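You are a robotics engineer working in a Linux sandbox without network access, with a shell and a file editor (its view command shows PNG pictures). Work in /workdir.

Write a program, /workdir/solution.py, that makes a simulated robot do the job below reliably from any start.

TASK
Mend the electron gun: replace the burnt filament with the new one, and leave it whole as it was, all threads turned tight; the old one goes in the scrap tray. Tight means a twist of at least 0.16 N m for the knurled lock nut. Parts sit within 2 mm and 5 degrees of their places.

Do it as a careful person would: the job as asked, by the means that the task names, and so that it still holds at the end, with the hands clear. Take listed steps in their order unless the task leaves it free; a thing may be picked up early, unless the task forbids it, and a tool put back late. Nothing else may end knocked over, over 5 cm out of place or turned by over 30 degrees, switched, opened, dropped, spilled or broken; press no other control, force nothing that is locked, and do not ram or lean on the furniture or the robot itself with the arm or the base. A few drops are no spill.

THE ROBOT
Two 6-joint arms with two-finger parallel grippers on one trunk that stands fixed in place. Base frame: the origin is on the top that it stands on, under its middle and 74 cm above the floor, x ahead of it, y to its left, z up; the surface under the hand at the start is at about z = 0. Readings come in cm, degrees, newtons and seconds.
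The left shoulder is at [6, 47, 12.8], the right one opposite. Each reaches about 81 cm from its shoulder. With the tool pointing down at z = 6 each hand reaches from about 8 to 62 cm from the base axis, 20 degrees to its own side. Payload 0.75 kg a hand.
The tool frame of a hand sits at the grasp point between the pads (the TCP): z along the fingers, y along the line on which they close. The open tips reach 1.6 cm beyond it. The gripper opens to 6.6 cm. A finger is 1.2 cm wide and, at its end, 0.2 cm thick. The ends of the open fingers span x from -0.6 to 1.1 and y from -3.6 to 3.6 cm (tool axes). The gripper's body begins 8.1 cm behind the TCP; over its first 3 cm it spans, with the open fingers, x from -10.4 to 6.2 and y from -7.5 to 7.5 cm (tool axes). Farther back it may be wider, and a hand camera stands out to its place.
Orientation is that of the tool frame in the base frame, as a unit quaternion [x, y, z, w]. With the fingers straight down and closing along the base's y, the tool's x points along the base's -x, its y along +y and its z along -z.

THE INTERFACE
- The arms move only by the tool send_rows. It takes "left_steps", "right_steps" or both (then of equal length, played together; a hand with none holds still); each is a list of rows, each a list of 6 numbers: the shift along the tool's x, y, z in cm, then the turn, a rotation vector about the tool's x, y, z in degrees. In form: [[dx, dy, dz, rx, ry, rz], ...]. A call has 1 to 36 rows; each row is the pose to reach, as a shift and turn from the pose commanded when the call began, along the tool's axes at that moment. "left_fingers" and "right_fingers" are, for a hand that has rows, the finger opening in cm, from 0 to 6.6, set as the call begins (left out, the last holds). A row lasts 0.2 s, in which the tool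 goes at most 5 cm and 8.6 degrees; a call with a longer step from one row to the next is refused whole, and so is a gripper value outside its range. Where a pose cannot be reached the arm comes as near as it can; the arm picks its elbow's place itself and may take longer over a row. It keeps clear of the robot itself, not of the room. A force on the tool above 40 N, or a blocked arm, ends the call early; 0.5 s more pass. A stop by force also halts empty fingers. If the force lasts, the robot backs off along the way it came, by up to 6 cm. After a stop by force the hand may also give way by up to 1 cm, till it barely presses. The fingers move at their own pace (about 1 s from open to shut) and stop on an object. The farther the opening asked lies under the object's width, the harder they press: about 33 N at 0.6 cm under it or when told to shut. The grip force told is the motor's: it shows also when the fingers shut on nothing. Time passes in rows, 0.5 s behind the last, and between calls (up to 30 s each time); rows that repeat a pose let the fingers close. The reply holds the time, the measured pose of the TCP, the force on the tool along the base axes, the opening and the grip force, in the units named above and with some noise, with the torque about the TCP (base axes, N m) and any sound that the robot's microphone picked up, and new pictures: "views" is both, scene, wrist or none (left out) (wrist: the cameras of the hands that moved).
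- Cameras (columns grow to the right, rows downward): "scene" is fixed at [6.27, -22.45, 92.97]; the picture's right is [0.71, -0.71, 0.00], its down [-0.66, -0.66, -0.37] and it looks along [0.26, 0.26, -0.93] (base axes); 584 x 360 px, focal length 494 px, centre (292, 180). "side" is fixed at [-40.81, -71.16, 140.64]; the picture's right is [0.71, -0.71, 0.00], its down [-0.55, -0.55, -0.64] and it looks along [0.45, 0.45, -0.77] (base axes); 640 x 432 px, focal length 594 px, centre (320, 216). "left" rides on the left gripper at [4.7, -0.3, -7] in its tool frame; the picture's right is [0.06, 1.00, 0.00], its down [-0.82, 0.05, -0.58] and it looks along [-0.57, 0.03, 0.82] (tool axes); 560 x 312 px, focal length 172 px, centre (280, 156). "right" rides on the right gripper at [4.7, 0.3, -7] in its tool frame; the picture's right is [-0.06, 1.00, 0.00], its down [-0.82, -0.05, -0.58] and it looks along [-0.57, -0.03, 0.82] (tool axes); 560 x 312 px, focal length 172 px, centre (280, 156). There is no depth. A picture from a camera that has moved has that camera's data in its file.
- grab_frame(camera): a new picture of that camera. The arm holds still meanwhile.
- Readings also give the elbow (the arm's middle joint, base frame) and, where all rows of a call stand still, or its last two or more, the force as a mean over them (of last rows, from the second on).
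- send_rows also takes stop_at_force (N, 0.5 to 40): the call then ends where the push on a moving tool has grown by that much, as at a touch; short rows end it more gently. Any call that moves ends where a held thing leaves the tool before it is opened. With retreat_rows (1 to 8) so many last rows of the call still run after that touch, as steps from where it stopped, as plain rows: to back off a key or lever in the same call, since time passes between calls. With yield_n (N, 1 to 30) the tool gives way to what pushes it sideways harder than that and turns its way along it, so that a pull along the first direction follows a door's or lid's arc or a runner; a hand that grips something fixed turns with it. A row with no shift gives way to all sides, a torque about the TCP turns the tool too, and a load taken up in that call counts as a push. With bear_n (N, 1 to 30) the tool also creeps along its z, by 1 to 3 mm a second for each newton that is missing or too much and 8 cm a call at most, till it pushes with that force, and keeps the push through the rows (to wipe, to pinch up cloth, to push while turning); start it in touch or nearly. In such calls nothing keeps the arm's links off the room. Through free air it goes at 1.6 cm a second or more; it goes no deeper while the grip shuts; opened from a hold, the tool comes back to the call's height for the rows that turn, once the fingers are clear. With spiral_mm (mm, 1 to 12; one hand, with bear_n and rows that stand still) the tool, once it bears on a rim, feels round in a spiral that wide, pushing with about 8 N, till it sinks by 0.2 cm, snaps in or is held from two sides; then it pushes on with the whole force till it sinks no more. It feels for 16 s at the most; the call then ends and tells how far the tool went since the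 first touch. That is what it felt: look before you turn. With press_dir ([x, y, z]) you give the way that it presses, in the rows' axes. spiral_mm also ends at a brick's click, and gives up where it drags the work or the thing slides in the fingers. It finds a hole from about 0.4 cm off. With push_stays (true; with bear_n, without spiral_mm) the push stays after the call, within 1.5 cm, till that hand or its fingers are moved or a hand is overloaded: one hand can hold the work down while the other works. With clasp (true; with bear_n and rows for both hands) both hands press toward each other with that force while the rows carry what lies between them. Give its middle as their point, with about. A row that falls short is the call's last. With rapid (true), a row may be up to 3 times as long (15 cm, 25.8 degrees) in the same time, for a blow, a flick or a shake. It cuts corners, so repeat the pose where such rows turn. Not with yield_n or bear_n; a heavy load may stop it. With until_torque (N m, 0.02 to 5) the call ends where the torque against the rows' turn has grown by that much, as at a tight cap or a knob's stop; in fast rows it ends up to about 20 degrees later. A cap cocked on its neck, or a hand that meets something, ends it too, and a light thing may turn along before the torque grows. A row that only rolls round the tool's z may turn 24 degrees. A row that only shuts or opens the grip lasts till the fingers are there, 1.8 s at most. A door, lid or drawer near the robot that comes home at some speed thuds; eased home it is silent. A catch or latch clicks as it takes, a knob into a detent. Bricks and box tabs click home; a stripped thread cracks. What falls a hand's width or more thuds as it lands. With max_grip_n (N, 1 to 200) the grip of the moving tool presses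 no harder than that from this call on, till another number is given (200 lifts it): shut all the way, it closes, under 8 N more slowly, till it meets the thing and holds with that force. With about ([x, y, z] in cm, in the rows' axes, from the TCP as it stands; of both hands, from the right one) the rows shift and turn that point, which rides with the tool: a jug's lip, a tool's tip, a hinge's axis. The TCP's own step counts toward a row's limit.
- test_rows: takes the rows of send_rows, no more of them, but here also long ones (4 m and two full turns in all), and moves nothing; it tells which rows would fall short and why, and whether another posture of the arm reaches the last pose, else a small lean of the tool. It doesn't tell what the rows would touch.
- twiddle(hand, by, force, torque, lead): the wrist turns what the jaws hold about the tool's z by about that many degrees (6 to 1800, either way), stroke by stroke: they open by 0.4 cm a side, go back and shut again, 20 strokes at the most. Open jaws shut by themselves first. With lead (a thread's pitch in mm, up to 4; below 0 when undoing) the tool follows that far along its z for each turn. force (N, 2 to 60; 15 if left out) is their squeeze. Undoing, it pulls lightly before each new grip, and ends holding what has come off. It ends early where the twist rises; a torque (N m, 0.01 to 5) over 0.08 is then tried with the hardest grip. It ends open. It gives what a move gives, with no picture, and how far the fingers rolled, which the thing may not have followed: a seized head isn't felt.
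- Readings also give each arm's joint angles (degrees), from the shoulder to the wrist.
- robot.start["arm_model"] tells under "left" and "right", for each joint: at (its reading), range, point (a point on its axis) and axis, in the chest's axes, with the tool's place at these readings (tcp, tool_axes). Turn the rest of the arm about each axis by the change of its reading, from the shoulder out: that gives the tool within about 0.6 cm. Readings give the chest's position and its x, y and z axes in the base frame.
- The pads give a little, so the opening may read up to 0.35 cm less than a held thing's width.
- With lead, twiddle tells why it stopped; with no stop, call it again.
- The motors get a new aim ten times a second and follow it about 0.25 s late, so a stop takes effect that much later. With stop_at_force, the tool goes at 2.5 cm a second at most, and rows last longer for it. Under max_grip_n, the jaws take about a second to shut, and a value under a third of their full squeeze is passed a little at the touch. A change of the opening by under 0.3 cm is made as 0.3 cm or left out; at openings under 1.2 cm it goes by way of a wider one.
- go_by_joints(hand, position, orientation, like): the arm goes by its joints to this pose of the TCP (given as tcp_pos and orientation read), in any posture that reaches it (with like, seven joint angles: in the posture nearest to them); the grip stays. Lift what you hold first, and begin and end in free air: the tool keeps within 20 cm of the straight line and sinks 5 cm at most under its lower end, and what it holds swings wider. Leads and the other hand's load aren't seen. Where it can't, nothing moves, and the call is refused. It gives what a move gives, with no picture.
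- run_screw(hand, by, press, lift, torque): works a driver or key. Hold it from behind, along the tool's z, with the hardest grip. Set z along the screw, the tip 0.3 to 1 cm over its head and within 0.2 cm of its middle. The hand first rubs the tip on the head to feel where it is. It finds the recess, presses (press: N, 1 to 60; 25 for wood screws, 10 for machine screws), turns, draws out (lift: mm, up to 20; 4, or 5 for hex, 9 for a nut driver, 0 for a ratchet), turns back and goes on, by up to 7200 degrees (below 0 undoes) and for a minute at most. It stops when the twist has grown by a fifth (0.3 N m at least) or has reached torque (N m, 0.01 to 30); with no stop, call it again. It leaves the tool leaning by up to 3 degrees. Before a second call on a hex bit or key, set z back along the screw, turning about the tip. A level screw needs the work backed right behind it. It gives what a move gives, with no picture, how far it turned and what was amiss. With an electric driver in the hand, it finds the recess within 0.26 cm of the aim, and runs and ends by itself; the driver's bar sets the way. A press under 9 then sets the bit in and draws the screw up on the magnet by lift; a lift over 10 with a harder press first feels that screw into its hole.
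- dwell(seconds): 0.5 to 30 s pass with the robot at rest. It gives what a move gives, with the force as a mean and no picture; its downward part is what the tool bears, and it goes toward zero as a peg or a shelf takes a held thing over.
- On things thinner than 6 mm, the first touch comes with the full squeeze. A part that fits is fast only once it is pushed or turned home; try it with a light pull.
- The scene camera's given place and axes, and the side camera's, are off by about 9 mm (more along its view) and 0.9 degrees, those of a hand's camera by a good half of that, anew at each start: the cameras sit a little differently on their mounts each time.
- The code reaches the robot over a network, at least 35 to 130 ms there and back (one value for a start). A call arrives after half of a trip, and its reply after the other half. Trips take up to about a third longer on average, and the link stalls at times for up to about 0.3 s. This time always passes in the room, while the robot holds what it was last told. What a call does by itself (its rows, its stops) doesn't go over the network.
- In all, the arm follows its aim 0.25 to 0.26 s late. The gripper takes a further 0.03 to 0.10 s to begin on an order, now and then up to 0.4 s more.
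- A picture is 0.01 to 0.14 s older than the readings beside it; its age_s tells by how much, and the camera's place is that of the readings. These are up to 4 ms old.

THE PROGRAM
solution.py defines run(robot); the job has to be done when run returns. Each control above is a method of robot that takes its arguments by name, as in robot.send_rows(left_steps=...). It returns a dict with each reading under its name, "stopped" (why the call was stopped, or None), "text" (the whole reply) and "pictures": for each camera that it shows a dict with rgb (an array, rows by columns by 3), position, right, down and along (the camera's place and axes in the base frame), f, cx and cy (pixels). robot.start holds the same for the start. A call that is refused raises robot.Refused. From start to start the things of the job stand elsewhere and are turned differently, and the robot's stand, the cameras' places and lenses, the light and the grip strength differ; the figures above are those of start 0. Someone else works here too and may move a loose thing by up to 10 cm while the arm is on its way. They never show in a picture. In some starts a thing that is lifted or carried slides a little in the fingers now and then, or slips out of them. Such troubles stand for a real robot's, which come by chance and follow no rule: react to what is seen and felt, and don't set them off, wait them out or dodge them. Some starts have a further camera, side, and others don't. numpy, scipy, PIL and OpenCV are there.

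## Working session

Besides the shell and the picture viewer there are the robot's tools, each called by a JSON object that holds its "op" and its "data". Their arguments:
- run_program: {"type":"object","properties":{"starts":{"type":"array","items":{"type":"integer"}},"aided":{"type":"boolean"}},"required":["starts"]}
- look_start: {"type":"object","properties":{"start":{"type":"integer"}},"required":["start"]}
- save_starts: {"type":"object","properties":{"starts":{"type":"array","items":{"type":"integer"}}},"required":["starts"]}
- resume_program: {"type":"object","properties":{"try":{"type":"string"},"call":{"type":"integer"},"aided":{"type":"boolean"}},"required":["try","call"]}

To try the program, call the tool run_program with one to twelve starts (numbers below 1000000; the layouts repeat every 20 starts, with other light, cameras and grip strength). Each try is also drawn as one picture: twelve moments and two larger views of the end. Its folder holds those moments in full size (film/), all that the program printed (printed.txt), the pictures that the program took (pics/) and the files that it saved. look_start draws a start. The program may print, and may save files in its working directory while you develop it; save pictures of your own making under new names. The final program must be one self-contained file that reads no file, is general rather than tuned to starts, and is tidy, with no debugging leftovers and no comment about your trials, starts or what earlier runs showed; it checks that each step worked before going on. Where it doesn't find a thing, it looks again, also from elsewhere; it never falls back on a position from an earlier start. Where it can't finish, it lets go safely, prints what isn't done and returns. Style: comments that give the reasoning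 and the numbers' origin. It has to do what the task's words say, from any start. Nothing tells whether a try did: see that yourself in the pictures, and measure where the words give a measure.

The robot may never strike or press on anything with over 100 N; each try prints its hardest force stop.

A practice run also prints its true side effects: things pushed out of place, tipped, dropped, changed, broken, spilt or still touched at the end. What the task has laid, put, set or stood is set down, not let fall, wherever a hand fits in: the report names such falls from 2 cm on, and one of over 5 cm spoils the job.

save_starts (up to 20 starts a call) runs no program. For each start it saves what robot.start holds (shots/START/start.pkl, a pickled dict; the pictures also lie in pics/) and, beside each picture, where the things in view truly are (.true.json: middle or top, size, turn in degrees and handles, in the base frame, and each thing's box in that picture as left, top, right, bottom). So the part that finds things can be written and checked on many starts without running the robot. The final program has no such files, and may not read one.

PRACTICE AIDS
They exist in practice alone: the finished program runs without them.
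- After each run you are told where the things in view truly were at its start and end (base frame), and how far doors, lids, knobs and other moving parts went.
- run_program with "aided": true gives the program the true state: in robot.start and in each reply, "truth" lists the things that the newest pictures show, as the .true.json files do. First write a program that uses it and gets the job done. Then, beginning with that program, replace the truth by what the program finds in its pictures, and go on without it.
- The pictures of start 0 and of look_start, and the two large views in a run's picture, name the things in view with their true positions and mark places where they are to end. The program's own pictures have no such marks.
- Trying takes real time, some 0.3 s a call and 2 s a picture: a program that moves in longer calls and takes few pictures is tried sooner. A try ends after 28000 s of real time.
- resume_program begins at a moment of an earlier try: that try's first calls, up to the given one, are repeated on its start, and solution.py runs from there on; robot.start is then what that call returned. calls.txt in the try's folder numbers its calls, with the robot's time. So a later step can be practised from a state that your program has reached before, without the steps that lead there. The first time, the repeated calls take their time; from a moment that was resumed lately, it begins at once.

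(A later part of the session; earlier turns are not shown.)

```bash
cd /workdir/dev; cat c_view.py d_shape.py e_parts.py
```

```text
# ------------------------------------------------------------------ pictures

def camera_axes(picture):
    return Rotation.from_matrix(np.array([picture[k] for k in ("right", "down", "along")]).T).as_matrix()


def behind(solids, points, eye):
    """Which points the cylinders (radius, from, to) about the z axis hide from the eye."""
    way, hidden = eye - points, np.zeros(len(points), bool)
    nearest = -(points[:, :2] * way[:, :2]).sum(1) / np.maximum((way[:, :2] ** 2).sum(1), 1e-9)
    for radius, low, high in solids:
        ends = np.sort((np.array([low, high]) - points[:, 2:]) / way[:, 2:], axis=1)
        start = np.maximum(ends[:, 0], 0.01)
        passing = points + np.clip(nearest, start, ends[:, 1])[:, None] * way
        hidden |= (ends[:, 1] > start) & (np.linalg.norm(passing[:, :2], axis=1) < radius + 0.01)
    return hidden


class View:
    """A picture with the place and axes of its camera."""

    def __init__(self, picture):
        rgb = np.asarray(picture["rgb"], np.float32)[..., :3]
        # Most of the middle tones are the grey mat, so their median tells the colour cast.
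        middle = rgb[np.abs(rgb.mean(2) - 90) < 58][::7]
        self.rgb = rgb / np.median(middle / middle.mean(1, keepdims=True), axis=0)
        self.smooth = cv2.GaussianBlur(self.rgb, (0, 0), 0.5)
        self.f = picture["f"]
        self.centre = np.array([picture["cx"], picture["cy"]]) - 0.5    # pixels count from their middles
        self.place, self.axes = np.array(picture["position"], float), camera_axes(picture)
        self.blocks = []        # (pose, solids) of what is known to stand in the way

    def project(self, points):
        local = (np.asarray(points) - self.place) @ self.axes
        return local[..., :2] / np.maximum(local[..., 2:], 1e-3) * self.f + self.centre

    def ray(self, pixels):
        flat = (np.asarray(pixels, float) - self.centre) / self.f
        return unit(np.concatenate([flat, np.ones(flat.shape[:-1] + (1,))], -1) @ self.axes.T)

    def on_level(self, pixels, z):
        """Where the pixels' rays meet the height z."""
        rays = self.ray(pixels)
        return self.place + rays * (z - self.place[2]) / np.minimum(rays[..., 2:], -1e-3)

    def scale(self, point):
        """Pixels to the centimetre at a point."""
        return self.f / ((np.asarray(point) - self.place) @ self.axes[:, 2])

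    def inside(self, pixels, margin=0):
        height, width = self.rgb.shape[:2]
        return ((pixels >= margin) & (pixels <= np.array([width, height]) - 1 - margin)).all(-1)

    def sample(self, pixels, image=None):
        """The picture's values between its pixels; `pixels` is a table of (column, row)."""
        return cv2.remap(self.smooth if image is None else image, np.asarray(pixels, np.float32), None,
                         cv2.INTER_LINEAR, borderMode=cv2.BORDER_REPLICATE)

    def shows(self, points):
        shows = self.inside(self.project(points), 3) & ((points - self.place) @ self.axes[:, 2] > 1)
        for pose, solids in self.blocks:
            shows &= ~behind(solids, (points - pose.p) @ pose.R, (self.place - pose.p) @ pose.R)
        return shows


class HandView(View):
    """A hand camera's picture; its place follows the arm's calibration."""

    def __init__(self, picture, arm):
        super().__init__(picture)
        self.arm = arm
        R = self.axes @ arm.mount[1].T
        self.q = arm.ik(self.place + arm.base - R @ arm.mount[0], R, arm.q)
        self.width = arm.width
        self.update()

    def update(self):
        arm = self.arm
        self.tcp, self.tool = arm.fk(self.q + arm.offset)
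        self.place = self.tcp + self.tool @ (arm.mount[0] + arm.mount_error[:3])
        self.axes = self.tool @ turn(arm.mount_error[3:]) @ arm.mount[1]

    def shows(self, points):
        """Also leaves out what lies behind the fingers, judged where a ray passes their tips."""
        eye, local = (self.place - self.tcp) @ self.tool, (points - self.tcp) @ self.tool
        share = np.minimum(1, (TIP + 0.2 - eye[2]) / np.maximum(local[..., 2:] - eye[2], 1e-3))
        x, y, _ = np.moveaxis(eye + share * (local - eye), -1, 0)
        y = np.abs(y) - self.width / 2
        return super().shows(points) & ((y < -0.08) | (x > 0.9 + 0.15 * y))


def patches(mask, least=4):
    """The pixels (column, row) of each connected patch of a mask."""
    labels, _ = ndimage.label(mask)
    for k, box in enumerate(ndimage.find_objects(labels)):
        rows, columns = np.nonzero(labels[box] == k + 1)
        if len(rows) >= least:
            yield np.c_[columns + box[1].start, rows + box[0].start]


def colour_mask(view, name):
    """The pixels of a colour. The ratios leave room for the cameras' casts."""
    r, g, b = view.smooth.transpose(2, 0, 1)
    mat = np.percentile(view.smooth.mean(2), 45)
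    return {"red": (r > 60) & (r > 1.55 * g) & (r > 1.5 * b) & (g < 1.35 * b + 10),
            "copper": (r > 90) & (r > 1.15 * g) & (g > 1.12 * b) & (r > 1.45 * b),
            "brass": (r > 70) & (g > 0.6 * r) & (g < 1.15 * r) & (b < 0.68 * g),
            "brown": (r > 1.1 * mat) & (r > 1.1 * b) & (r < 1.5 * b) & (r > g) & (g > b),
            "blue": (b > 70) & (b > 1.45 * r) & (b > 1.15 * g),
            "bright": (np.minimum(r, b) > min(1.45 * mat + 25, 190))}[name]


def bright_spots(view):
    """Middles and areas of the small bright patches that have an even, dark ground all round."""
    grey = view.rgb.min(2).astype(np.float32)
    ground = cv2.morphologyEx(cv2.GaussianBlur(grey, (0, 0), 1), cv2.MORPH_OPEN, np.ones((27, 27)))
    found = []
    for pixels in patches(grey > 1.35 * ground + 30, 10):
        low, high = pixels.min(0) - 4, pixels.max(0) + 5
        if len(pixels) > 600 or not view.inside(np.array([low, high])).all():
            continue
        window = grey[low[1]:high[1], low[0]:high[0]]
        core = np.zeros(window.shape, bool)
        core[tuple((pixels - low).T[::-1])] = True
        near = ndimage.binary_dilation(core, iterations=2)
        ring = window[ndimage.binary_dilation(near) & ~near]
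        dark, bright = np.median(ring), np.median(window[core])
        if np.abs(np.percentile(ring, [4, 96]) - dark).max() > 0.3 * (bright - dark):
            continue
        share = np.clip((window - dark) / (bright - dark) / 0.6 - 0.2, 0, 1) * near
        found.append([*(low + ndimage.center_of_mass(share)[::-1]), share.sum()])
    return np.array(found).reshape(-1, 3)



# ------------------------------------------------------------------ fitting turned parts to pictures

def circle(count):
    angle = (np.arange(count) + 0.5) * 2 * np.pi / count
    return np.c_[np.cos(angle), np.sin(angle), np.zeros(count)]


class Fit:
    """A part's pose: the middle of its underside and its axes, and how well the pictures agree.

    The swell is the number of pixels by which glare makes the part seem larger.
    """

    def __init__(self, p, R=np.eye(3), swell=0.0, support=0.0):
        self.p, self.R, self.swell, self.support = np.array(p, float), R, swell, support

    @property
    def tilt(self):
        return np.degrees(np.arccos(np.clip(self.R[2, 2], -1, 1)))

    @property
    def yaw(self):
        return np.degrees(np.arctan2(self.R[1, 0], self.R[0, 0]))

    def place(self, points):
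        return self.p + np.asarray(points) @ self.R.T

    def moved(self, change, frame=np.eye(3)):
        return Fit(self.p + frame @ change[:3], turn(frame @ change[3:6]) @ self.R, self.swell + change[6])

    def within(self, p, R):
        """This pose as seen from the frame (p, R)."""
        return Fit((self.p - p) @ R, R.T @ self.R, self.swell, self.support)

    def carried(self, p, R):
        """This pose, given in the frame (p, R), as seen from the base."""
        return Fit(p + R @ self.p, R @ self.R, self.swell, self.support)


class Shape:
    """What shows of a turned part.

    solids: the cylinders (radius, from, to) that hide things.
    rims: its edges (radius, height) or (radius, height, x); a hole has a radius below zero.
    wires: dark strokes (from, to) that stand out against the first solid's top.
    """

    def __init__(self, solids, rims, wires=()):
        self.solids = solids
        points, along = [], []
        for radius, height, *x in rims:
            ring = circle(int(26 * abs(radius)) + 10)
            points.append(abs(radius) * ring + [sum(x), 0, height])
            along.append(np.sign(radius) * np.cross(UP, ring))
        count = sum(map(len, points))
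        for start, end in np.array(wires, float):
            points.append(np.linspace(start, end, 11)[1:-1])
            along.append(np.tile(unit(end - start), (9, 1)))
        self.points, self.along = np.vstack(points), np.vstack(along)
        self.wire = np.arange(len(self.points)) >= count

    def hidden(self, eye):
        points, way = self.points, eye - self.points
        radius, _, top = self.solids[0]
        ground = points + (top - points[:, 2:]) / way[:, 2:] * way
        faint = (np.linalg.norm(ground[:, :2], axis=1) > radius - 0.15) | (eye[2] < top)
        return behind(self.solids, points, eye) | self.wire & faint

    def outline(self, view, fit):
        """Which points show, their pixels and the outward normals of their edges."""
        points = fit.place(self.points)
        which = np.flatnonzero(view.shows(points) & ~self.hidden((view.place - fit.p) @ fit.R))
        pixels = view.project(points[which])
        along = view.project(points[which] + 0.01 * self.along[which] @ fit.R.T) - pixels
        return which, pixels, unit(along[:, ::-1] * [-1, 1] + 1e-9)

    def fit(self, views, start, spread, frame=np.eye(3), guess=None, reaches=(4, 3, 2, 1.5, 1.5)):
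        """Draw the outline onto the nearest edges in the pictures, beginning at `guess`.

        `spread` tells how far the pose may be from `start` along and about the axes of `frame`,
        and how much it may swell.
        """
        spread, change, support = np.maximum(spread, 1e-3), np.zeros(7), 0.0
        if guess is not None:
            change[:6] = np.r_[(guess.p - start.p) @ frame, angles(guess.R @ start.R.T) @ frame]
        for reach in reaches:
            fit, found = start.moved(change, frame), []
            nudged = [start.moved(change + 0.01 * step, frame) for step in np.eye(7)[:6]]
            for view in views:
                which, pixels, normals = self.outline(view, fit)
                if len(which) < 8:
                    continue
                rim = ~self.wire[which]
                slopes = [((view.project(n.place(self.points[which])) - pixels) * normals).sum(1) / 0.01
                          for n in nudged]
                miss, sure = find_edges(view, pixels + fit.swell * normals * rim[:, None], normals, reach, rim)
                found.append(np.c_[np.array(slopes).T, rim, miss, sure])
            if not found:
                break
            found = np.vstack(found)
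            rows, miss, sure, step = found[:, :7], found[:, 7], found[:, 8], np.zeros(7)
            for _ in range(4):
                # Neighbouring points err alike, so each counts as if it were off by 0.6 pixels.
                weighted = rows.T * sure / (1 + ((miss - rows @ step) / (0.3 * reach)) ** 2) ** 2 / 0.6 ** 2
                step = np.linalg.solve(weighted @ rows + np.diag(spread ** -2.0),
                                       weighted @ miss - change / spread ** 2)
            change += step
            support = np.mean((np.abs(miss - rows @ step) < 0.6) * sure)
        fit = start.moved(change, frame)
        fit.support = support
        return fit

    def slide(self, view, start, reach):
        """The pose within `reach` cm, at the same height, whose rims lie best on edges."""
        which, pixels, normals = self.outline(view, start)
        rim = ~self.wire[which]
        if rim.sum() < 8:
            return start
        middle = start.place(self.points[which]).mean(0)
        count = int(reach * view.scale(middle) / 1.2) + 1
        shifts = 1.2 * (np.indices((2 * count + 1,) * 2).reshape(2, -1).T[:, None] - count)
        outer, inner = (view.sample(shifts + pixels[rim] + side * normals[rim]) for side in (1, -1))
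        slope = np.linalg.norm(outer - inner, axis=2)
        best = shifts[np.argmax((slope / (slope + 40)).mean(1)), 0]
        return Fit(start.p + view.on_level(view.project(middle) + best, middle[2]) - middle, start.R, start.swell)

    def spin(self, views, start):
        """Turn the pose about its axis till the wires lie on the darkest strokes; also how clear that is."""
        spins = np.arange(-90, 90, 3)
        shifts = 0.7 * (np.indices((5, 5)).reshape(2, -1).T[:, None] - 2)
        score = np.zeros(len(spins))
        for view in views:
            dark = cv2.morphologyEx(view.smooth.mean(2), cv2.MORPH_BLACKHAT, np.ones((5, 5)))
            for k, spin in enumerate(spins):
                which, pixels, _ = self.outline(view, Fit(start.p, start.R @ turn(UP * spin)))
                if self.wire[which].any():
                    score[k] += np.sqrt(view.sample(shifts + pixels[self.wire[which]], dark)).sum(1).max()
        best = spins[np.argmax(score)]
        rival = score[np.abs(wrap(spins - best, 180)) > 35].max()
        return Fit(start.p, start.R @ turn(UP * best), start.swell), score.max() / (rival + 1e-6)


def find_edges(view, pixels, normals, reach, rim):
    """How far along each normal the nearest edge (or dark stroke, if not `rim`) lies, and how sure it is."""
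    steps = np.arange(-np.ceil(reach * 4) - 8, np.ceil(reach * 4) + 9) / 4
    profile = view.sample(pixels[:, None] + steps[:, None] * normals[:, None])
    grey = profile.mean(2)
    response = np.where(rim[:, None], np.linalg.norm(profile[:, 9:-5] - profile[:, 5:-9], axis=2),
                        2 * (np.minimum(grey[:, :-14], grey[:, 14:]) - grey[:, 7:-7]))
    steps, inner = steps[8:-8], response[:, 1:-1]
    peaks = inner * ((inner >= response[:, :-2]) & (inner >= response[:, 2:]))
    best = np.argmax(peaks / (1 + (steps / reach) ** 2), axis=1)
    height = peaks[np.arange(len(best)), best]
    # The middle of a peak's upper part is steadier than its very top.
    share = (np.maximum(inner - 0.6 * height[:, None], 0) + 1e-9) * (np.abs(steps - steps[best, None]) < 1.1)
    return (share * steps).sum(1) / share.sum(1), np.clip((height - 4) / 10, 0, 1)


# ------------------------------------------------------------------ the parts of the gun

class Part(Shape):
    """A loose part. Heights are those of its underside, in cm.

    width: across the wall that the fingers take; grip: the TCP's height over the underside;
    seat: where it sits on the gun; mouth: where it first meets what guides it there;
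    foot: how far its pins reach below it.
    """

    def __init__(self, name, colour, width, grip, seat, mouth, solids, rims, wires=(), foot=0.0):
        super().__init__(solids, rims, wires)
        self.plain = Shape(solids, rims)
        self.name, self.colour, self.width, self.grip = name, colour, width, grip
        self.seat, self.mouth, self.foot = seat, mouth, foot
        self.radius, _, self.face = solids[0]
        self.height = self.points[:, 2].max()

    def grip_point(self, fit):
        """Where the TCP of an upright hand goes to take the part."""
        return fit.place(UP * self.face / 2) + UP * (self.grip - self.face / 2)


POST_TOP = 7.22
PIN, PIN_X = 0.8, 0.5       # the filament's pins: their length and their distance from its axis
WIRES = [((x, 0, 0.8), (x, 0, 1.4)) for x in (PIN_X, -PIN_X)] + [((x, 0, 1.4), (0, 0, 2.17)) for x in (PIN_X, -PIN_X)]
DISC = dict(width=2.6, grip=1.75, seat=POST_TOP, mouth=POST_TOP + PIN, solids=[(1.29, 0, 0.8)],
            rims=[(1.29, 0.8), (1.29, 0)], wires=WIRES, foot=PIN)

DUST_CAP = Part("dust cap", "red", 4.7, 1.9, 8.22, 9.4, [(2.36, 0, 1.97)], [(2.36, 1.97), (2.36, 0.03)])
NUT = Part("lock nut", "brass", 5.4, 1.9, 6.42, 8.0, [(2.7, 0, 1.77)], [(2.7, 1.77), (-2.03, 1.77), (2.7, 0.05)])
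GRID_CAP = Part("grid cap", "bright", 4.0, 2.4, POST_TOP, 8.95, [(2.0, 0, 2.03), (2.22, 0, 0.42)],
                [(2.0, 2.03), (2.22, 0.42), (-0.08, 2.43)])
# The copper spacer rides on the collar and is as wide, so the fingers take both at once.
COLLAR = Part("centring collar", "copper", 3.4, 1.9, POST_TOP, 8.05, [(1.68, 0, 1.68)],
              [(1.68, 1.68), (-1.22, 1.68), (1.68, 0)])
OLD = Part("burnt filament", "brown", **DISC)
NEW = Part("new filament", "bright", **DISC)
POST = Shape([(2.17, -2, 0)], [(2.17, 0), (-0.235, 0, PIN_X), (-0.235, 0, -PIN_X)])
```

```bash
cd /workdir/dev; cat f_calib.py g_room.py k_run.py y_dbg.py log.py
```

```text
# ------------------------------------------------------------------ the gun as a calibration target

SCREWS = np.array([[-3.8, -5.2], [-3.8, 5.2], [3.8, 5.2], [3.8, -5.2]])   # on the gun's plate
SCREW_Z, SCREW_RADIUS = 1.2, 0.48
CAP_TOP = 10.32


class Survey:
    """Fits the gun's place, the joints' offsets and the cameras' mounts to the plate's screws."""

    # Spread of an arm's unknowns: six joint offsets (degrees), the mount's shift (cm) and turn,
    # and the shoulder's shift.
    SPREAD = np.array([2.0] * 6 + [0.4] * 3 + [0.5] * 3 + [0.5] * 3)

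    def __init__(self, xy):
        self.xy, self.yaw = np.array(xy[:2], float), 0.0
        self.sights = []        # (view, which screws, their pixels)
        self.caps = []          # (view, pixel of the middle of the dust cap's upper rim)
        self.cap = np.zeros(2)  # how far the cap sits off the gun's axis
        self.touches = []       # (arm, joint readings) with the fingertips on the cap

    def screws(self):
        return at(self.xy, 0) + np.c_[SCREWS, [SCREW_Z] * 4] @ turn(UP * self.yaw).T

    def candidates(self, view):
        """The bright spots that are as large as a screw's head, and where they lie."""
        spots = bright_spots(view)
        points = view.on_level(spots[:, :2], SCREW_Z)
        slant = np.abs(view.ray(spots[:, :2])[:, 2]) / (view.ray(spots[:, :2]) @ view.axes[:, 2])
        size = np.sqrt(spots[:, 2] / np.pi / slant) / view.scale(points) / SCREW_RADIUS
        good = (size > 0.75) & (size < 1.45) & (np.linalg.norm(points[:, :2] - self.xy, axis=1) < 13)
        return spots[good, :2], points[good, :2]

    def recognise(self, view):
        """Match the screws in a picture whose camera may still be 2 cm and 6 degrees off."""
        pixels, points = self.candidates(view)
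        first, best = not self.sights, None
        for count in (4, 3):
            for spots in itertools.permutations(range(len(points)), count):
                for which in itertools.combinations(range(4), count):
                    seen, model = points[list(spots)] @ [1, 1j], SCREWS[list(which)] @ [1, 1j]
                    a, b = seen - seen.mean(), model - model.mean()
                    spin = np.vdot(b, a) / np.vdot(b, b)
                    middle = seen.mean() - spin * model.mean()
                    yaw = np.angle(spin, deg=True)
                    # The plate looks the same after half a turn: keep to one of the two.
                    if abs(wrap(yaw - self.yaw)) > (90 if first else 15) or not 0.8 < abs(spin) < 1.25:
                        continue
                    off, miss = abs(middle - self.xy @ [1, 1j]), np.abs(a - spin * b).max()
                    cost = miss + 0.05 * off + 0.3 * (4 - count)
                    if miss < 0.55 and off < 4.5 and (best is None or cost < best[0]):
                        best = cost, np.array(which), pixels[list(spots)], middle, yaw
        if best is None:
            return False
        if first:
            self.xy, self.yaw = np.array([best[3].real, best[3].imag]), best[4]
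        self.sights.append((view, best[1], best[2]))
        return True

    def match(self, view, gate):
        """Take the screws that lie within `gate` cm of where they are expected."""
        pixels, points = self.candidates(view)
        if len(points) == 0:
            return False
        apart = np.linalg.norm(self.screws()[:, None, :2] - points, axis=2)
        which = np.flatnonzero(apart.min(1) < gate)
        if len(which):
            self.sights.append((view, which, pixels[apart.argmin(1)[which]]))
        return len(which) > 0

    def match_cap(self, view):
        """The cap stands at the height of the work, so it pins the fit down where that matters."""
        start = Fit(at(self.xy + self.cap, DUST_CAP.seat))
        if view.shows(start.place(DUST_CAP.points)).mean() > 0.6:
            fit = DUST_CAP.fit([view], start, [0.5, 0.5, 0.1, 0, 0, 0, 0.3], guess=DUST_CAP.slide(view, start, 0.6))
            if fit.support > 0.5:
                self.caps.append((view, view.project(fit.place(UP * DUST_CAP.face))))

    def fit(self):
        """Solve for all unknowns; returns each screw sighting's miss in pixels."""
        arms = list(dict.fromkeys(view.arm for view, _, _ in self.sights))
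        views = set(sight[0] for sight in self.sights + self.caps)

        def misses(x):
            self.xy, self.yaw, self.cap = x[:2].copy(), x[2], x[3:5].copy()
            for arm, own in zip(arms, x[5:].reshape(-1, 15)):
                arm.offset, arm.mount_error, arm.base = np.split(own.copy(), [6, 12])
            for view in views:
                view.update()
            screws, cap = self.screws(), at(self.xy + self.cap, DUST_CAP.seat + DUST_CAP.face)
            out = [(view.project(screws[which]) - pixels).ravel() / 0.2 for view, which, pixels in self.sights]
            out += [(view.project(cap) - pixel) / 0.2 for view, pixel in self.caps]
            for arm, q in self.touches:
                p, R = arm.fk(q + arm.offset)
                out.append([(p[2] + TIP * R[2, 2] - CAP_TOP) / 0.02])
            return np.concatenate(out + [self.cap / 0.08, (x[5:].reshape(-1, 15) / self.SPREAD).ravel()])

        x = np.concatenate([self.xy, [self.yaw], self.cap] + [np.r_[a.offset, a.mount_error, a.base] for a in arms])
        x = least_squares(misses, x, loss="soft_l1", f_scale=2.0, max_nfev=25, ftol=1e-4).x
        count = sum(len(which) for _, which, _ in self.sights)
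        return 0.2 * np.linalg.norm(misses(x)[:2 * count].reshape(-1, 2), axis=1)


def find_dust_cap(view):
    """The red cap: a red patch of its size with dark mat round it, unlike those on the leaflet."""
    grey, best = view.rgb.min(2).astype(np.float32), None
    for pixels in patches(ndimage.binary_opening(colour_mask(view, "red")), 25):
        point = view.on_level(pixels.mean(0), CAP_TOP - 0.6)
        radius = np.sqrt(len(pixels) / np.pi) / view.scale(point)
        if not 1.7 < radius < 3.3 or np.linalg.norm(point[:2]) > 60:
            continue
        around = np.linspace(0, 2 * np.pi, 48, endpoint=False)
        ring = view.project(at(point, 0) + 9.5 * np.c_[np.cos(around), np.sin(around), 0 * around])
        paper = np.mean(view.sample(ring[None], grey)) / view.rgb[pixels[:, 1], pixels[:, 0], 0].mean()
        if best is None or paper < best[0]:
            best = paper, point[:2]
    return None if best is None else best[1]



# ------------------------------------------------------------------ the bench

PLATE_TOP, TRAY_FLOOR, TRAY_RIM = 1.0, 0.4, 2.6
GUN_RADIUS = 2.9        # of the ribbed insulator


class Room:
    """Where a hand has room: clear of the gun, of the camera's pole and of the leaflet."""

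    CORNER = np.array([-20, -60])   # of a map with cells of 1 cm

    def __init__(self, scene, gun):
        self.gun = gun
        # The parts that lie on the gun, or may, with the heights that they reach.
        self.stack = {part: part.seat + part.height for part in (OLD, COLLAR, GRID_CAP, NUT, DUST_CAP)}
        seen = find_dust_cap(scene)
        if seen is not None and np.linalg.norm(seen - gun) < 5:
            scene.place = scene.place + at(gun - seen, 0)
        cells = np.dstack([*np.indices((110, 120)), np.zeros((110, 120))]) + at(self.CORNER, 0)
        paper = scene.sample(scene.project(cells), colour_mask(scene, "bright").astype(np.uint8))
        # Close the print, then drop all that is smaller than 9 cm. The bare table counts as paper.
        paper = cv2.morphologyEx(paper, cv2.MORPH_CLOSE, np.ones((3, 3)))
        paper = cv2.morphologyEx(paper, cv2.MORPH_OPEN, np.ones((9, 9))) > 0
        self.to_paper = ndimage.distance_transform_edt(~paper) - ndimage.distance_transform_edt(paper)

    @property
    def top(self):
        return max([POST_TOP, *self.stack.values()]) + 0.1

    def from_paper(self, points):
        cells = (np.atleast_2d(points)[:, :2] - self.CORNER).T
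        return ndimage.map_coordinates(self.to_paper, cells, order=1, mode="nearest")

    def from_gun(self, points):
        return np.linalg.norm(np.asarray(points)[..., :2] - self.gun, axis=-1)

    def crowding(self, p, R, opening):
        """By how much the hand comes nearer than 1 cm to anything tall (sum of squares)."""
        # The fingers are wedges; the body's outline is rounded off at its corners.
        hand = [(x * (0.6 + 0.12 * h), y * (opening / 2 + 0.2 + 0.37 * h), TIP - h)
                for h in (0, 2, 4, 6) for x in (-1, 1) for y in (-1, 1)]
        hand += [(5.5, y, -6) for y in (-1.5, 1.5)]     # the camera
        hand += [(x, side * y, -8.1) for x, y in ((6.2, 3), (2.5, 7.5), (-4, 7.5), (-10.4, 4)) for side in (-1, 0, 1)]
        points = p + np.array(hand) @ R.T
        z = points[:, 2]
        gaps = [np.maximum(self.from_gun(points) - GUN_RADIUS, z - self.top + 0.5),
                np.linalg.norm(points[:, :2], axis=1) - np.where(z < 4, 5.5, 2.0),
                self.from_paper(points) + 0.3 * z]      # the leaflet leans back by 20 degrees
        return np.sum(np.maximum(1 - np.array(gaps), 0) ** 2)

    def hides(self, xy, eye):
        """The share of a small part at xy that the gun hides from a camera."""
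        points = at(xy - self.gun, 1.5) + 1.3 * circle(8)
        return behind([(GUN_RADIUS, 0, self.top)], points, eye - at(self.gun, 0)).mean()

    def sightings(self, view, part):
        """The places where a patch of the part's colour and size shows, the likeliest first."""
        z, found = part.foot + part.face, []
        mask = colour_mask(view, part.colour)
        if part.colour in ("bright", "brown"):
            mask = ndimage.binary_opening(ndimage.binary_closing(mask), iterations=2)
        for pixels in patches(mask, 15):
            points = view.on_level(pixels, z)[:, :2].astype(np.float32)
            xy, radius = cv2.minEnclosingCircle(points)
            size, roundness = radius / part.radius, cv2.contourArea(cv2.convexHull(points)) / (np.pi * radius ** 2)
            if (0.65 < size < 1.6 and roundness > 0.45 and self.from_paper(xy)[0] > -3
                    and self.from_gun(xy) > GUN_RADIUS + 0.5 and 6 < np.linalg.norm(xy) < 60):
                found.append((abs(np.log(size / 1.05)) + 1 - roundness, xy))
        return [np.array(xy) for _, xy in sorted(found)]


def clutter(views, points):
    """The share of the points at which no picture shows bare mat (of those that show at all)."""
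    shown, bare = np.zeros((2, len(points)), bool)
    for view in views:
        high, low = view.smooth.max(2), view.smooth.min(2)
        thing = (colour_mask(view, "bright") | (high - low > 0.25 * high + 12)).astype(np.uint8)
        shows = view.shows(points)
        shown |= shows
        bare |= shows & (view.sample(view.project(points)[None], thing)[0] == 0)
    return np.sum(shown & ~bare) / max(shown.sum(), 1)


def find_tray(view):
    """The middle of the yellow tray (12 by 8.5 cm), or of as much of it as shows."""
    best = None
    for pixels in patches(ndimage.binary_closing(colour_mask(view, "brass"), iterations=2), 150):
        xy, sides, _ = cv2.minAreaRect(view.on_level(pixels, TRAY_RIM - 0.5)[:, :2].astype(np.float32))
        misfit = abs(max(sides) - 12) + abs(min(sides) - 8.5)
        if misfit < 7 and max(sides) > 7.5 and np.linalg.norm(xy) < 65 and (best is None or misfit < best[0]):
            best = misfit, np.array(xy)
    return None if best is None else best[1]


def locate(part, views, xy, floors, tilts, reach):
    """The part's pose near xy: tries each height and, in six directions, each tilt."""
    fits = []
    for z, tilt in itertools.product(floors, tilts):
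        for way in circle(6 if tilt else 1):
            R = turn(way * tilt)
            start = Fit(at(xy, z + part.face) - R @ UP * part.face, R)
            start = part.plain.slide(views[-1], start, reach)
            fits.append(part.plain.fit(views, start, [0.5, 0.5, 0.5, 12, 12, 0, 0.3]))
    return max(fits, key=lambda fit: fit.support)


def has_colour(part, views, fit):
    ring = fit.place(circle(24) * 0.85 * part.radius + UP * part.face)
    shares = [view.sample(view.project(ring)[None], colour_mask(view, part.colour).astype(np.uint8)).mean()
              for view in views]
    return max(shares) > 0.4


def run(robot):
    robot = Logged(robot)  #D
    job = Job(robot)
    # The gun comes apart from the top down, and goes together in the reverse order.
    steps = [("measure the gun's place", job.calibrate)]
    steps += [(f"take off the {part.name}", job.remove, part) for part in (DUST_CAP, NUT, GRID_CAP, COLLAR)]
    steps += [("put the burnt filament in the scrap tray", job.discard)]
    steps += [(f"fit the {part.name}", job.mount, part, under) for part, under in (
        (NEW, POST), (COLLAR, NEW), (GRID_CAP, COLLAR), (NUT, GRID_CAP), (DUST_CAP, GRID_CAP))]
    for count, (_, step, *arguments) in enumerate(steps):
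        try:
            note('==', steps[count][0])  #D
            job.persist(step, *arguments)
        except Trouble as trouble:
            job.give_up(trouble)
            print(f"Stopped, as {trouble}. Not done: {'; '.join(name for name, *_ in steps[count:])}.")
            return
    job.give_up(None)
    job.scene()  #D
    print("The gun is mended.")

ROBOT=[None]; _old_init=Job.__init__
def _init(s,robot): ROBOT[0]=robot; ROBOT.append(s); _old_init(s,robot)
Job.__init__=_init
def _f(a):
    if isinstance(a,(float,np.floating)): return '%.2f'%a
    if isinstance(a,np.ndarray): return '['+' '.join('%.2f'%v for v in a.ravel())+']'
    return str(a)
_NF=open('notes.txt','w')
def note(*a):
    print('%d:'%ROBOT[0].n,*map(_f,a),file=_NF,flush=True)
    if a[0]=='calib':
        j=ROBOT[1]; pickle.dump(dict(xy=j.survey.xy,yaw=j.survey.yaw,arms={A.side:(A.offset,A.mount_error,A.base) for A in(j.left,j.right)}),open('state.pkl','wb'))
def trail(arm,z): return ' '.join('%.2f/%.2f/%.1f'%(a-z,b,c) for a,b,c in arm.log)
def tag(t): ROBOT[0].tag=t
def T(job,part):
    out=['%s %s y%s t%s;'%(t['name'].split()[-1],t['centre'],t.get('yaw'),t.get('tilt')) for t in ROBOT[0].truth.values() if t['name'].split()[-1] in('cap','nut','collar','spacer','filament') and abs(t['centre'][2])>4]
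    if out: note('  T',*out)

def _snap():
    if len(ROBOT)<2 or not hasattr(ROBOT[1],'resting'): return None
    j=ROBOT[1]; d={k:v for k,v in j.__dict__.items() if k not in('robot','survey')}
    import io; b=io.BytesIO(); P=pickle.Pickler(b)
    def pid(o):
        if isinstance(o,Part): return ('part',o.name)
        if isinstance(o,Logged): return ('robot',)
        if isinstance(o,(Arm,Room,Fit)): return None
    names={id(v):k for k,v in globals().items() if isinstance(v,Shape)}
    def enc(o):
        if id(o) in names: return ('$g',names[id(o)])
        if isinstance(o,Arm): return ('$a',o.side)
        if isinstance(o,Fit): return ('$f',o.__dict__)
        if isinstance(o,Room): return ('$r',{k:(v.astype('f2') if k=='to_paper' else enc(v)) for k,v in o.__dict__.items()})
        if isinstance(o,dict): return ('$d',[(enc(k),enc(v)) for k,v in o.items()])
        if isinstance(o,(list,set,tuple)): return ('$'+type(o).__name__,[enc(v) for v in o])
        return ('$',o)
    return dict(job=enc(d),arms={A.side:{k:v for k,v in A.__dict__.items() if k not in('robot','reply')} for A in(j.left,j.right)},sv=j.survey and (j.survey.xy,j.survey.yaw))
Logged.snap=staticmethod(_snap)
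def resume(robot,run,n):
    snaps=load_log(f'/workdir/runs/{run}/snap.pkl'); st=[s for k,s in snaps if k==n][0]
    now=robot.start; robot.start=pickle.load(open(f'/workdir/runs/{run}/log.pkl','rb'))[2]
    j=Job(robot); robot.n=n
    for A in (j.left,j.right): A.__dict__.update(st['arms'][A.side])
    def dec(o):
        t,v=o
        if t=='$g': return globals()[v]
        if t=='$a': return getattr(j,v)
        if t=='$f': f=Fit.__new__(Fit); f.__dict__.update(v); return f
        if t=='$r': r=Room.__new__(Room); r.__dict__.update({k:(x.astype(float) if k=='to_paper' else dec(x)) for k,x in v.items()}); return r
        if t=='$d': return {dec(k):dec(x) for k,x in v}
        if t=='$': return v
        return dict(list=list,set=set,tuple=tuple)[t[1:]](dec(x) for x in v)
    j.__dict__.update(dec(st['job'])); j.survey=Survey(st['sv'][0]); j.survey.yaw=st['sv'][1]
    return j
import pickle, time as _time
class Logged:
    def __init__(s, robot):
        s._r=robot; s.start=robot.start; s.Refused=robot.Refused; s.f=open('log.pkl','wb'); s.g=open('snap.pkl','wb'); s.n=0; s.tag=''; s.truth={}
        pickle.dump(('start',{},robot.start,''),s.f); s.f.flush()
    def __getattr__(s,name):
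        fn=getattr(s._r,name)
        def call(**kw):
            pickle.dump((s.n,s.snap()),s.g); s.g.flush()
            rep=fn(**kw); s.n+=1
            if name=='grab_frame': s.truth={t['name']:t for t in rep.get('truth',[])}
            pickle.dump((name,kw,rep,s.tag),s.f); s.f.flush()
            return rep
        return call
def load_log(path):
    out=[]
    with open(path,'rb') as f:
        while True:
            try: out.append(pickle.load(f))
            except EOFError: return out
```

```bash
cd /workdir/dev; sed -n 1,300p h_job.py
```

```text
# ------------------------------------------------------------------ the job

THREAD = 0.4            # the nut's travel on its thread: four turns of 1 mm
SWING = 135             # the wrist turns this far either way; after 270 degrees a new grip centres the hand anew
CAPTURE = 0.07          # a bore finds what it goes over from this far off


def next_offset(caught):
    """Where to aim, relative to the sighted place, after a part has caught at these offsets."""
    spots = 0.025 * (np.indices((29, 29)).reshape(2, -1).T - 14)

    def near(offset, reach):
        return np.exp(-((spots - offset) ** 2).sum(1) / (2 * reach ** 2))

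    odds = near(0, 0.1)         # the sighting errs by about 1 mm
    for offset in caught:
        odds = odds * (1 - 0.65 * near(offset, CAPTURE))
    return max(spots, key=lambda spot: odds @ near(spot, CAPTURE))


class Job:
    def __init__(self, robot):
        self.robot = robot
        self.right, self.left = Arm(robot, "right"), Arm(robot, "left")
        self.room = self.survey = None
        self.places = {}        # where each part that is off the gun was last put or seen
        self.held = None        # (arm, part, its pose in the tool's frame)
        self.resting = set()

    # -------------------------------------------------------------- getting about

    def holds(self, arm):
        return self.held is not None and self.held[0] is arm

    def rest(self, arm):
        """Send an arm to its own side, out of the other's way and out of the scene camera's."""
        if arm not in self.resting:
            here = arm.pose[0]
            if here[2] < 16:
                arm.move(at(here, 17))
            arm.move([22, -38 * arm.sign, 25], upright(0))
            self.resting.add(arm)

    def use(self, arm):
        self.rest(self.left if arm is self.right else self.right)
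        self.resting.discard(arm)

    def travel(self, arm, p, R, fingers=None):
        """Go to a pose: over the gun if the way passes it, over the loose things (4 cm) if it is far."""
        self.use(arm)
        here = arm.pose[0]
        far = np.linalg.norm((p - here)[:2]) > 9
        passes_gun = self.room.from_gun(np.linspace(here, p, 30)).min() < 10
        hanging = TIP
        if self.holds(arm):
            hanging, fingers = self.held[1].grip + self.held[1].foot, None
        if far or passes_gun:
            level = (self.room.top if passes_gun else 4) + hanging + (1.7 if far else 1.0)
            if here[2] < level - 0.4:
                arm.move(at(here, level))
            if p[2] < level - 0.4:
                arm.move(at(p, level), R, fingers=fingers)
        arm.move(p, R, fingers=fingers)

    def arm_for(self, xy, liked=None):
        """The liked arm if the place is well within its reach, else the nearer one."""
        def distance(arm):
            return np.linalg.norm(xy[:2] - arm.points[1, :2])

        return liked if liked and distance(liked) < 55 else min((self.right, self.left), key=distance)

    def best_yaw(self, arm, p, opening, cost=lambda R: 0.0):
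        """The turn of the upright hand at p that has most room, shows most and costs least."""
        options = []
        for yaw in np.arange(-180, 180, 10):
            R = upright(yaw)
            q = arm.solve(p, R, arm.zero)
            if q is not None and abs(q[5]) < 160:
                hidden = self.room.hides(p[:2], p + R @ arm.mount[0])
                options.append((self.room.crowding(p, R, opening) + 3 * hidden + cost(R) + (yaw / 300) ** 2, yaw))
        if not options:
            raise Trouble(f"the {arm.side} arm cannot reach {np.round(p, 1)}")
        return min(options)[1]

    # -------------------------------------------------------------- calibration

    def find_gun(self):
        xy = find_dust_cap(self.scene())
        if xy is None and "side" in self.robot.start["pictures"]:
            xy = find_dust_cap(View(self.robot.grab_frame(camera="side")["pictures"]["side"]))
        for x, y in itertools.product((25, 15), (-8, 5)):
            if xy is None:
                self.use(self.right)
                self.right.move([x, y, 25], upright(0))
                xy = find_dust_cap(self.right.look())
        if xy is None:
            raise Trouble("the gun was not found")
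        return xy

    def calibrate(self):
        """Find the gun, and learn from it where the hands and their cameras truly are."""
        self.survey = survey = Survey(self.find_gun())
        # Shifts from the gun's foot, and turns about z, y and x. The turns tell the camera's
        # mount from the joints; the first poses stay high, as the arm may still be 2 cm off.
        poses = [((-1, 0, 19), 0, 0, 0), ((-2, 0, 15), 0, 0, 0), ((0, 0, 13.5), 60, 0, 0),
                 ((0, 0, 13), 125, 0, 0), ((0, 0, 14), 30, 0, -15), ((0, 0, 13), -85, 0, 0),
                 ((-1, 0, 15), 0, 15, 0), ((-3, 0, 14), 0, -15, 0), ((-1, -9, 13), 0, 0, 0),
                 ((-3, -11, 8), 0, 0, 0), ((-3, -10, 15), 0, 0, 0), ((2, 0, 13), 0, 0, 0)]
        for arm in (self.left, self.right):
            self.use(arm)
            arm.offset, arm.mount_error, arm.base = np.zeros(6), np.zeros(6), np.zeros(3)
            seen = 0
            for shift, yaw, pitch, roll in poses:
                R = turn(UP * yaw * arm.sign) @ turn([0, pitch, 0]) @ turn([roll * arm.sign, 0, 0]) @ DOWN
                arm.move(at(survey.xy, 0) + np.multiply(shift, [1, arm.sign, 1]), R, fingers=OPEN)
                view = arm.look()
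                if survey.match(view, 0.7) if seen >= 3 else survey.recognise(view):
                    seen += 1
                    if seen <= 4:
                        survey.fit()
            if seen < 6 or np.median(survey.fit()) > 0.6:
                raise Trouble(f"the {arm.side} hand's pictures do not fit the gun's plate")
            for view in [sight[0] for sight in survey.sights if sight[0].arm is arm]:
                survey.match_cap(view)
            survey.fit()
        # A light touch on the dust cap tells the height of the fingertips. It may shift the cap,
        # so it comes after all the pictures. The pictures tell that height to 4 mm.
        touch = at(survey.xy, CAP_TOP + TIP)
        for arm in (self.right, self.left):
            self.use(arm)
            arm.move(touch + UP * 3, upright(0), fingers=2.0)
            for _ in range(3):
                arm.approach(touch, upright(0), above=1.3, tries=1)
                borne = arm.lower(touch[2] - 0.8)
                note('touch', arm.pose[0] - touch, borne, trail(arm, touch[2]))  #D
                if borne and arm.pose[0][2] < touch[2] + 0.5:
                    survey.touches.append((arm, arm.q.copy()))
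                    break
            arm.move(touch + UP * 3, fingers=OPEN)
        survey.fit()
        misses = survey.fit()  #D
        for arm in (self.right, self.left):  #D
            note('calib', arm.side, len(survey.sights), len(survey.caps), np.median(misses), misses.max(), survey.xy, survey.cap, survey.yaw, arm.offset, arm.mount_error, arm.base)  #D
        self.room = Room(self.scene(), survey.xy)

    # -------------------------------------------------------------- looking

    def scene(self):
        for arm in (self.right, self.left):
            self.rest(arm)
        tag('scene')  #D
        return View(self.robot.grab_frame(camera="scene")["pictures"]["scene"])

    def look(self, arm):
        view = arm.look()
        solids = [(GUN_RADIUS, PLATE_TOP, NUT.seat - 0.2), (2.1, PLATE_TOP, POST_TOP - 0.05)]
        if GRID_CAP in self.room.stack:
            solids.append((GRID_CAP.radius - 0.15, GRID_CAP.seat, GRID_CAP.seat + GRID_CAP.face - 0.1))
        view.blocks.append((Fit(at(self.room.gun, 0)), solids))
        return view

    def on_gun(self, part, arm):
        """Look at the gun's top; the part's pose if it lies there, straight or not."""
        views, above = [], self.room.top + TIP + 1.0
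        poses = [(-0.5, above, 0), (4.0, above, 0)]
        if part.foot:
            # The white disc shows against the white post only from low down, where it stands out over its rim.
            poses.insert(0, (-7.5, POST_TOP, 60 * arm.sign))
        for ahead, z, yaw in poses:
            R = upright(yaw)
            self.travel(arm, at(self.room.gun, z) - ahead * R[:, 0], R, OPEN)
            tag('gun ' + part.name)  #D
            views.append(self.look(arm))
        fit = locate(part, views, self.room.gun, [part.seat, part.seat + 0.6], [0], 0.6)
        note('on gun?', part.name, fit.p - at(self.room.gun, part.seat), fit.tilt, fit.support, has_colour(part, views, fit))  #D
        if fit.support < 0.3 or not has_colour(part, views, fit):
            return None
        self.room.stack[part] = fit.place(part.points)[:, 2].max()
        self.places.pop(part, None)
        return fit

    def examine(self, arm, part, xy):
        """Look closely at a place; the part's pose and the pictures if it lies there."""
        R = upright(self.best_yaw(arm, at(xy, 6.5), OPEN))
        views = []
        for ahead, aside in ((3, -4), (3, 4), (-0.5, 0)):
            p = at(xy, 6.5) + R @ [-ahead, aside, 0]
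            if self.room.from_gun(xy) < 15:
                p[2] = self.room.top + TIP + 1.0
            if arm.solve(p, R) is not None and (aside == 0 or self.room.crowding(p, R, OPEN) < 1):
                self.travel(arm, p, R, OPEN)
                tag('examine ' + part.name)  #D
                views.append(self.look(arm))
        if not views:
            return None
        # A filament stands on its two pins, or has fallen over by 33 degrees onto its rim.
        fit = locate(part, views, xy, [part.foot, part.foot + PLATE_TOP], [0, 33] if part.foot else [0], 1.5)
        note('examined', part.name, fit.p, fit.tilt, fit.support, has_colour(part, views, fit))  #D
        if fit.support < 0.45 or not has_colour(part, views, fit):
            return None
        if fit.tilt < 8:
            fit = part.plain.fit(views, Fit(fit.p), [0.5, 0.5, 0.5, 0, 0, 0, 0.3])
        return fit, views

    def vantages(self):
        """Pictures of the whole bench: from the scene camera, then from both hands."""
        yield self.scene()
        for x, y, yaw in ((-6, -7, 0), (5, -14, 60), (-6, 8, 0), (5, 14, -60), (4, -2, 120), (-4, 3, -120)):
            p = at(self.room.gun + [x, y], 20)
            arm = self.arm_for(p)
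            self.travel(arm, p, upright(yaw), OPEN)
            tag('vantage')  #D
            yield self.look(arm)

    def candidates(self, part):
        if part in self.places:
            yield self.places.pop(part)
        for view in self.vantages():
            yield from [xy for xy in self.room.sightings(view, part)
                        if all(np.linalg.norm(xy - other) > 2.5 for other in self.places.values())][:3]

    def find(self, part, liked):
        """Search the bench for a part; gives the arm that is to take it, its pose and its pictures."""
        tried = []
        for xy in self.candidates(part):
            arm = self.arm_for(xy, liked)
            if any(np.linalg.norm(xy - other) < 1.2 for other in tried) or arm.solve(at(xy, 6.5), DOWN, arm.zero) is None:
                continue
            tried.append(xy)
            found = self.examine(arm, part, xy)
            if found:
                self.places[part] = found[0].p[:2]
                self.room.stack.pop(part, None)
                return (arm, *found)
        self.room.stack.setdefault(part, self.room.top)     # the gun is to be looked at again, too
        raise Trouble(f"the {part.name} was not found")

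    # -------------------------------------------------------------- taking

    def grasp(self, arm, part, fit, yaw):
        """Shut the fingers on a part, after a last look that it is still there."""
        R, opening = upright(yaw), part.width + 1.4
        bite = part.face + TIP - part.grip      # how far the fingertips pass the part's face
        self.travel(arm, part.grip_point(fit) + UP * (bite + part.height - part.face + 0.8), R, opening)
        tag('pre ' + part.name)  #D
        view = self.look(arm)
        before = fit.p  #D
        fit = part.plain.fit([view], fit, [0.5, 0.5, 0.02, 0.5, 0.5, 0, 0.3], guess=part.plain.slide(view, fit, 0.7))
        note('pre', part.name, fit.p - before, fit.support, 'yaw', yaw)  #D
        if fit.support < 0.4:
            raise Trouble(f"the {part.name} is no longer where it was")
        if part.foot:
            fit, clear = part.spin([view], fit)
            note('spin', fit.yaw, clear)  #D
        goal = part.grip_point(fit)
        arm.approach(goal + UP * bite, R, within=0.05, tries=3)
        for _ in range(3):
            if arm.pose[0][2] > goal[2] + 0.15:
                arm.shift(UP * (goal[2] - arm.pose[0][2]))
        miss = arm.pose[0] - goal  #D
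        if arm.pose[0][2] > goal[2] + 0.4 or not arm.shut(part.width):
            note('missed', miss, arm.width)  #D
            raise Trouble(f"the fingers missed the {part.name}")
        tag('shut ' + part.name)  #D
        view = self.look(arm)
        # The pads have centred the part between them; its height is still known.
        aside = (fit.place(UP * part.face / 2) - view.tcp) @ view.tool[:, 1]
        start = Fit(fit.p - aside * view.tool[:, 1], fit.R, fit.swell)
        fit = part.fit([view], start, [0.2, 0.1, 0.02, 0.5, 1.0, 5 * part.foot, 0.3], view.tool)
        self.held = arm, part, fit.within(view.tcp, view.tool)
        note('gripped', part.name, 'miss', miss, 'w', arm.width, 'in hand', self.held[2].p, angles(self.held[2].R @ DOWN), fit.swell, fit.support)  #D

    def lift(self, arm, z):
        """Straight up to a height, slowly enough not to drag along what the part sat on."""
        p, R = arm.pose
        if z > p[2]:
            arm.move(at(p, z), R, step=0.5)

    def check_hold(self, view):
        """Measure anew how the part lies in the fingers, as it may have slid."""
        arm, part, hold = self.held
        before = hold.carried(view.tcp, view.tool)
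        fit = part.fit([view], before, [0.2, 0.1, 0.02, 0.3, 0.7, 5 * part.foot, 0.3], view.tool)
        if fit.support < 0.75 * hold.support or np.linalg.norm(fit.p - before.p) > 0.06:
            note('SLID?', (fit.p - before.p) @ view.tool, fit.support, hold.support)  #D
            guesses = [part.slide(view, before.moved(np.r_[0, 0, z, 0, tilt, 0, 0], view.tool), 0.6)
                       for z in (0, 0.4) for tilt in (0, -10, 10)]
            fit = max((part.fit([view], before, [0.4, 0.1, 0.4, 1, 8, 8 * part.foot, 0.12], view.tool, guess)
                       for guess in guesses), key=lambda fit: fit.support)
        view.blocks.append((fit, [(part.radius + 0.35, -0.1, part.height)]))
        hold = fit.within(view.tcp, view.tool)
        note('hold', hold.p, angles(hold.R @ DOWN), hold.swell, hold.support)  #D
        self.held = arm, part, hold
        return hold

    def take_off(self, arm, part, fit):
        """Lift a part off the gun."""
        if fit.tilt < 8 and abs(fit.p[2] - part.seat) < 0.3:
```

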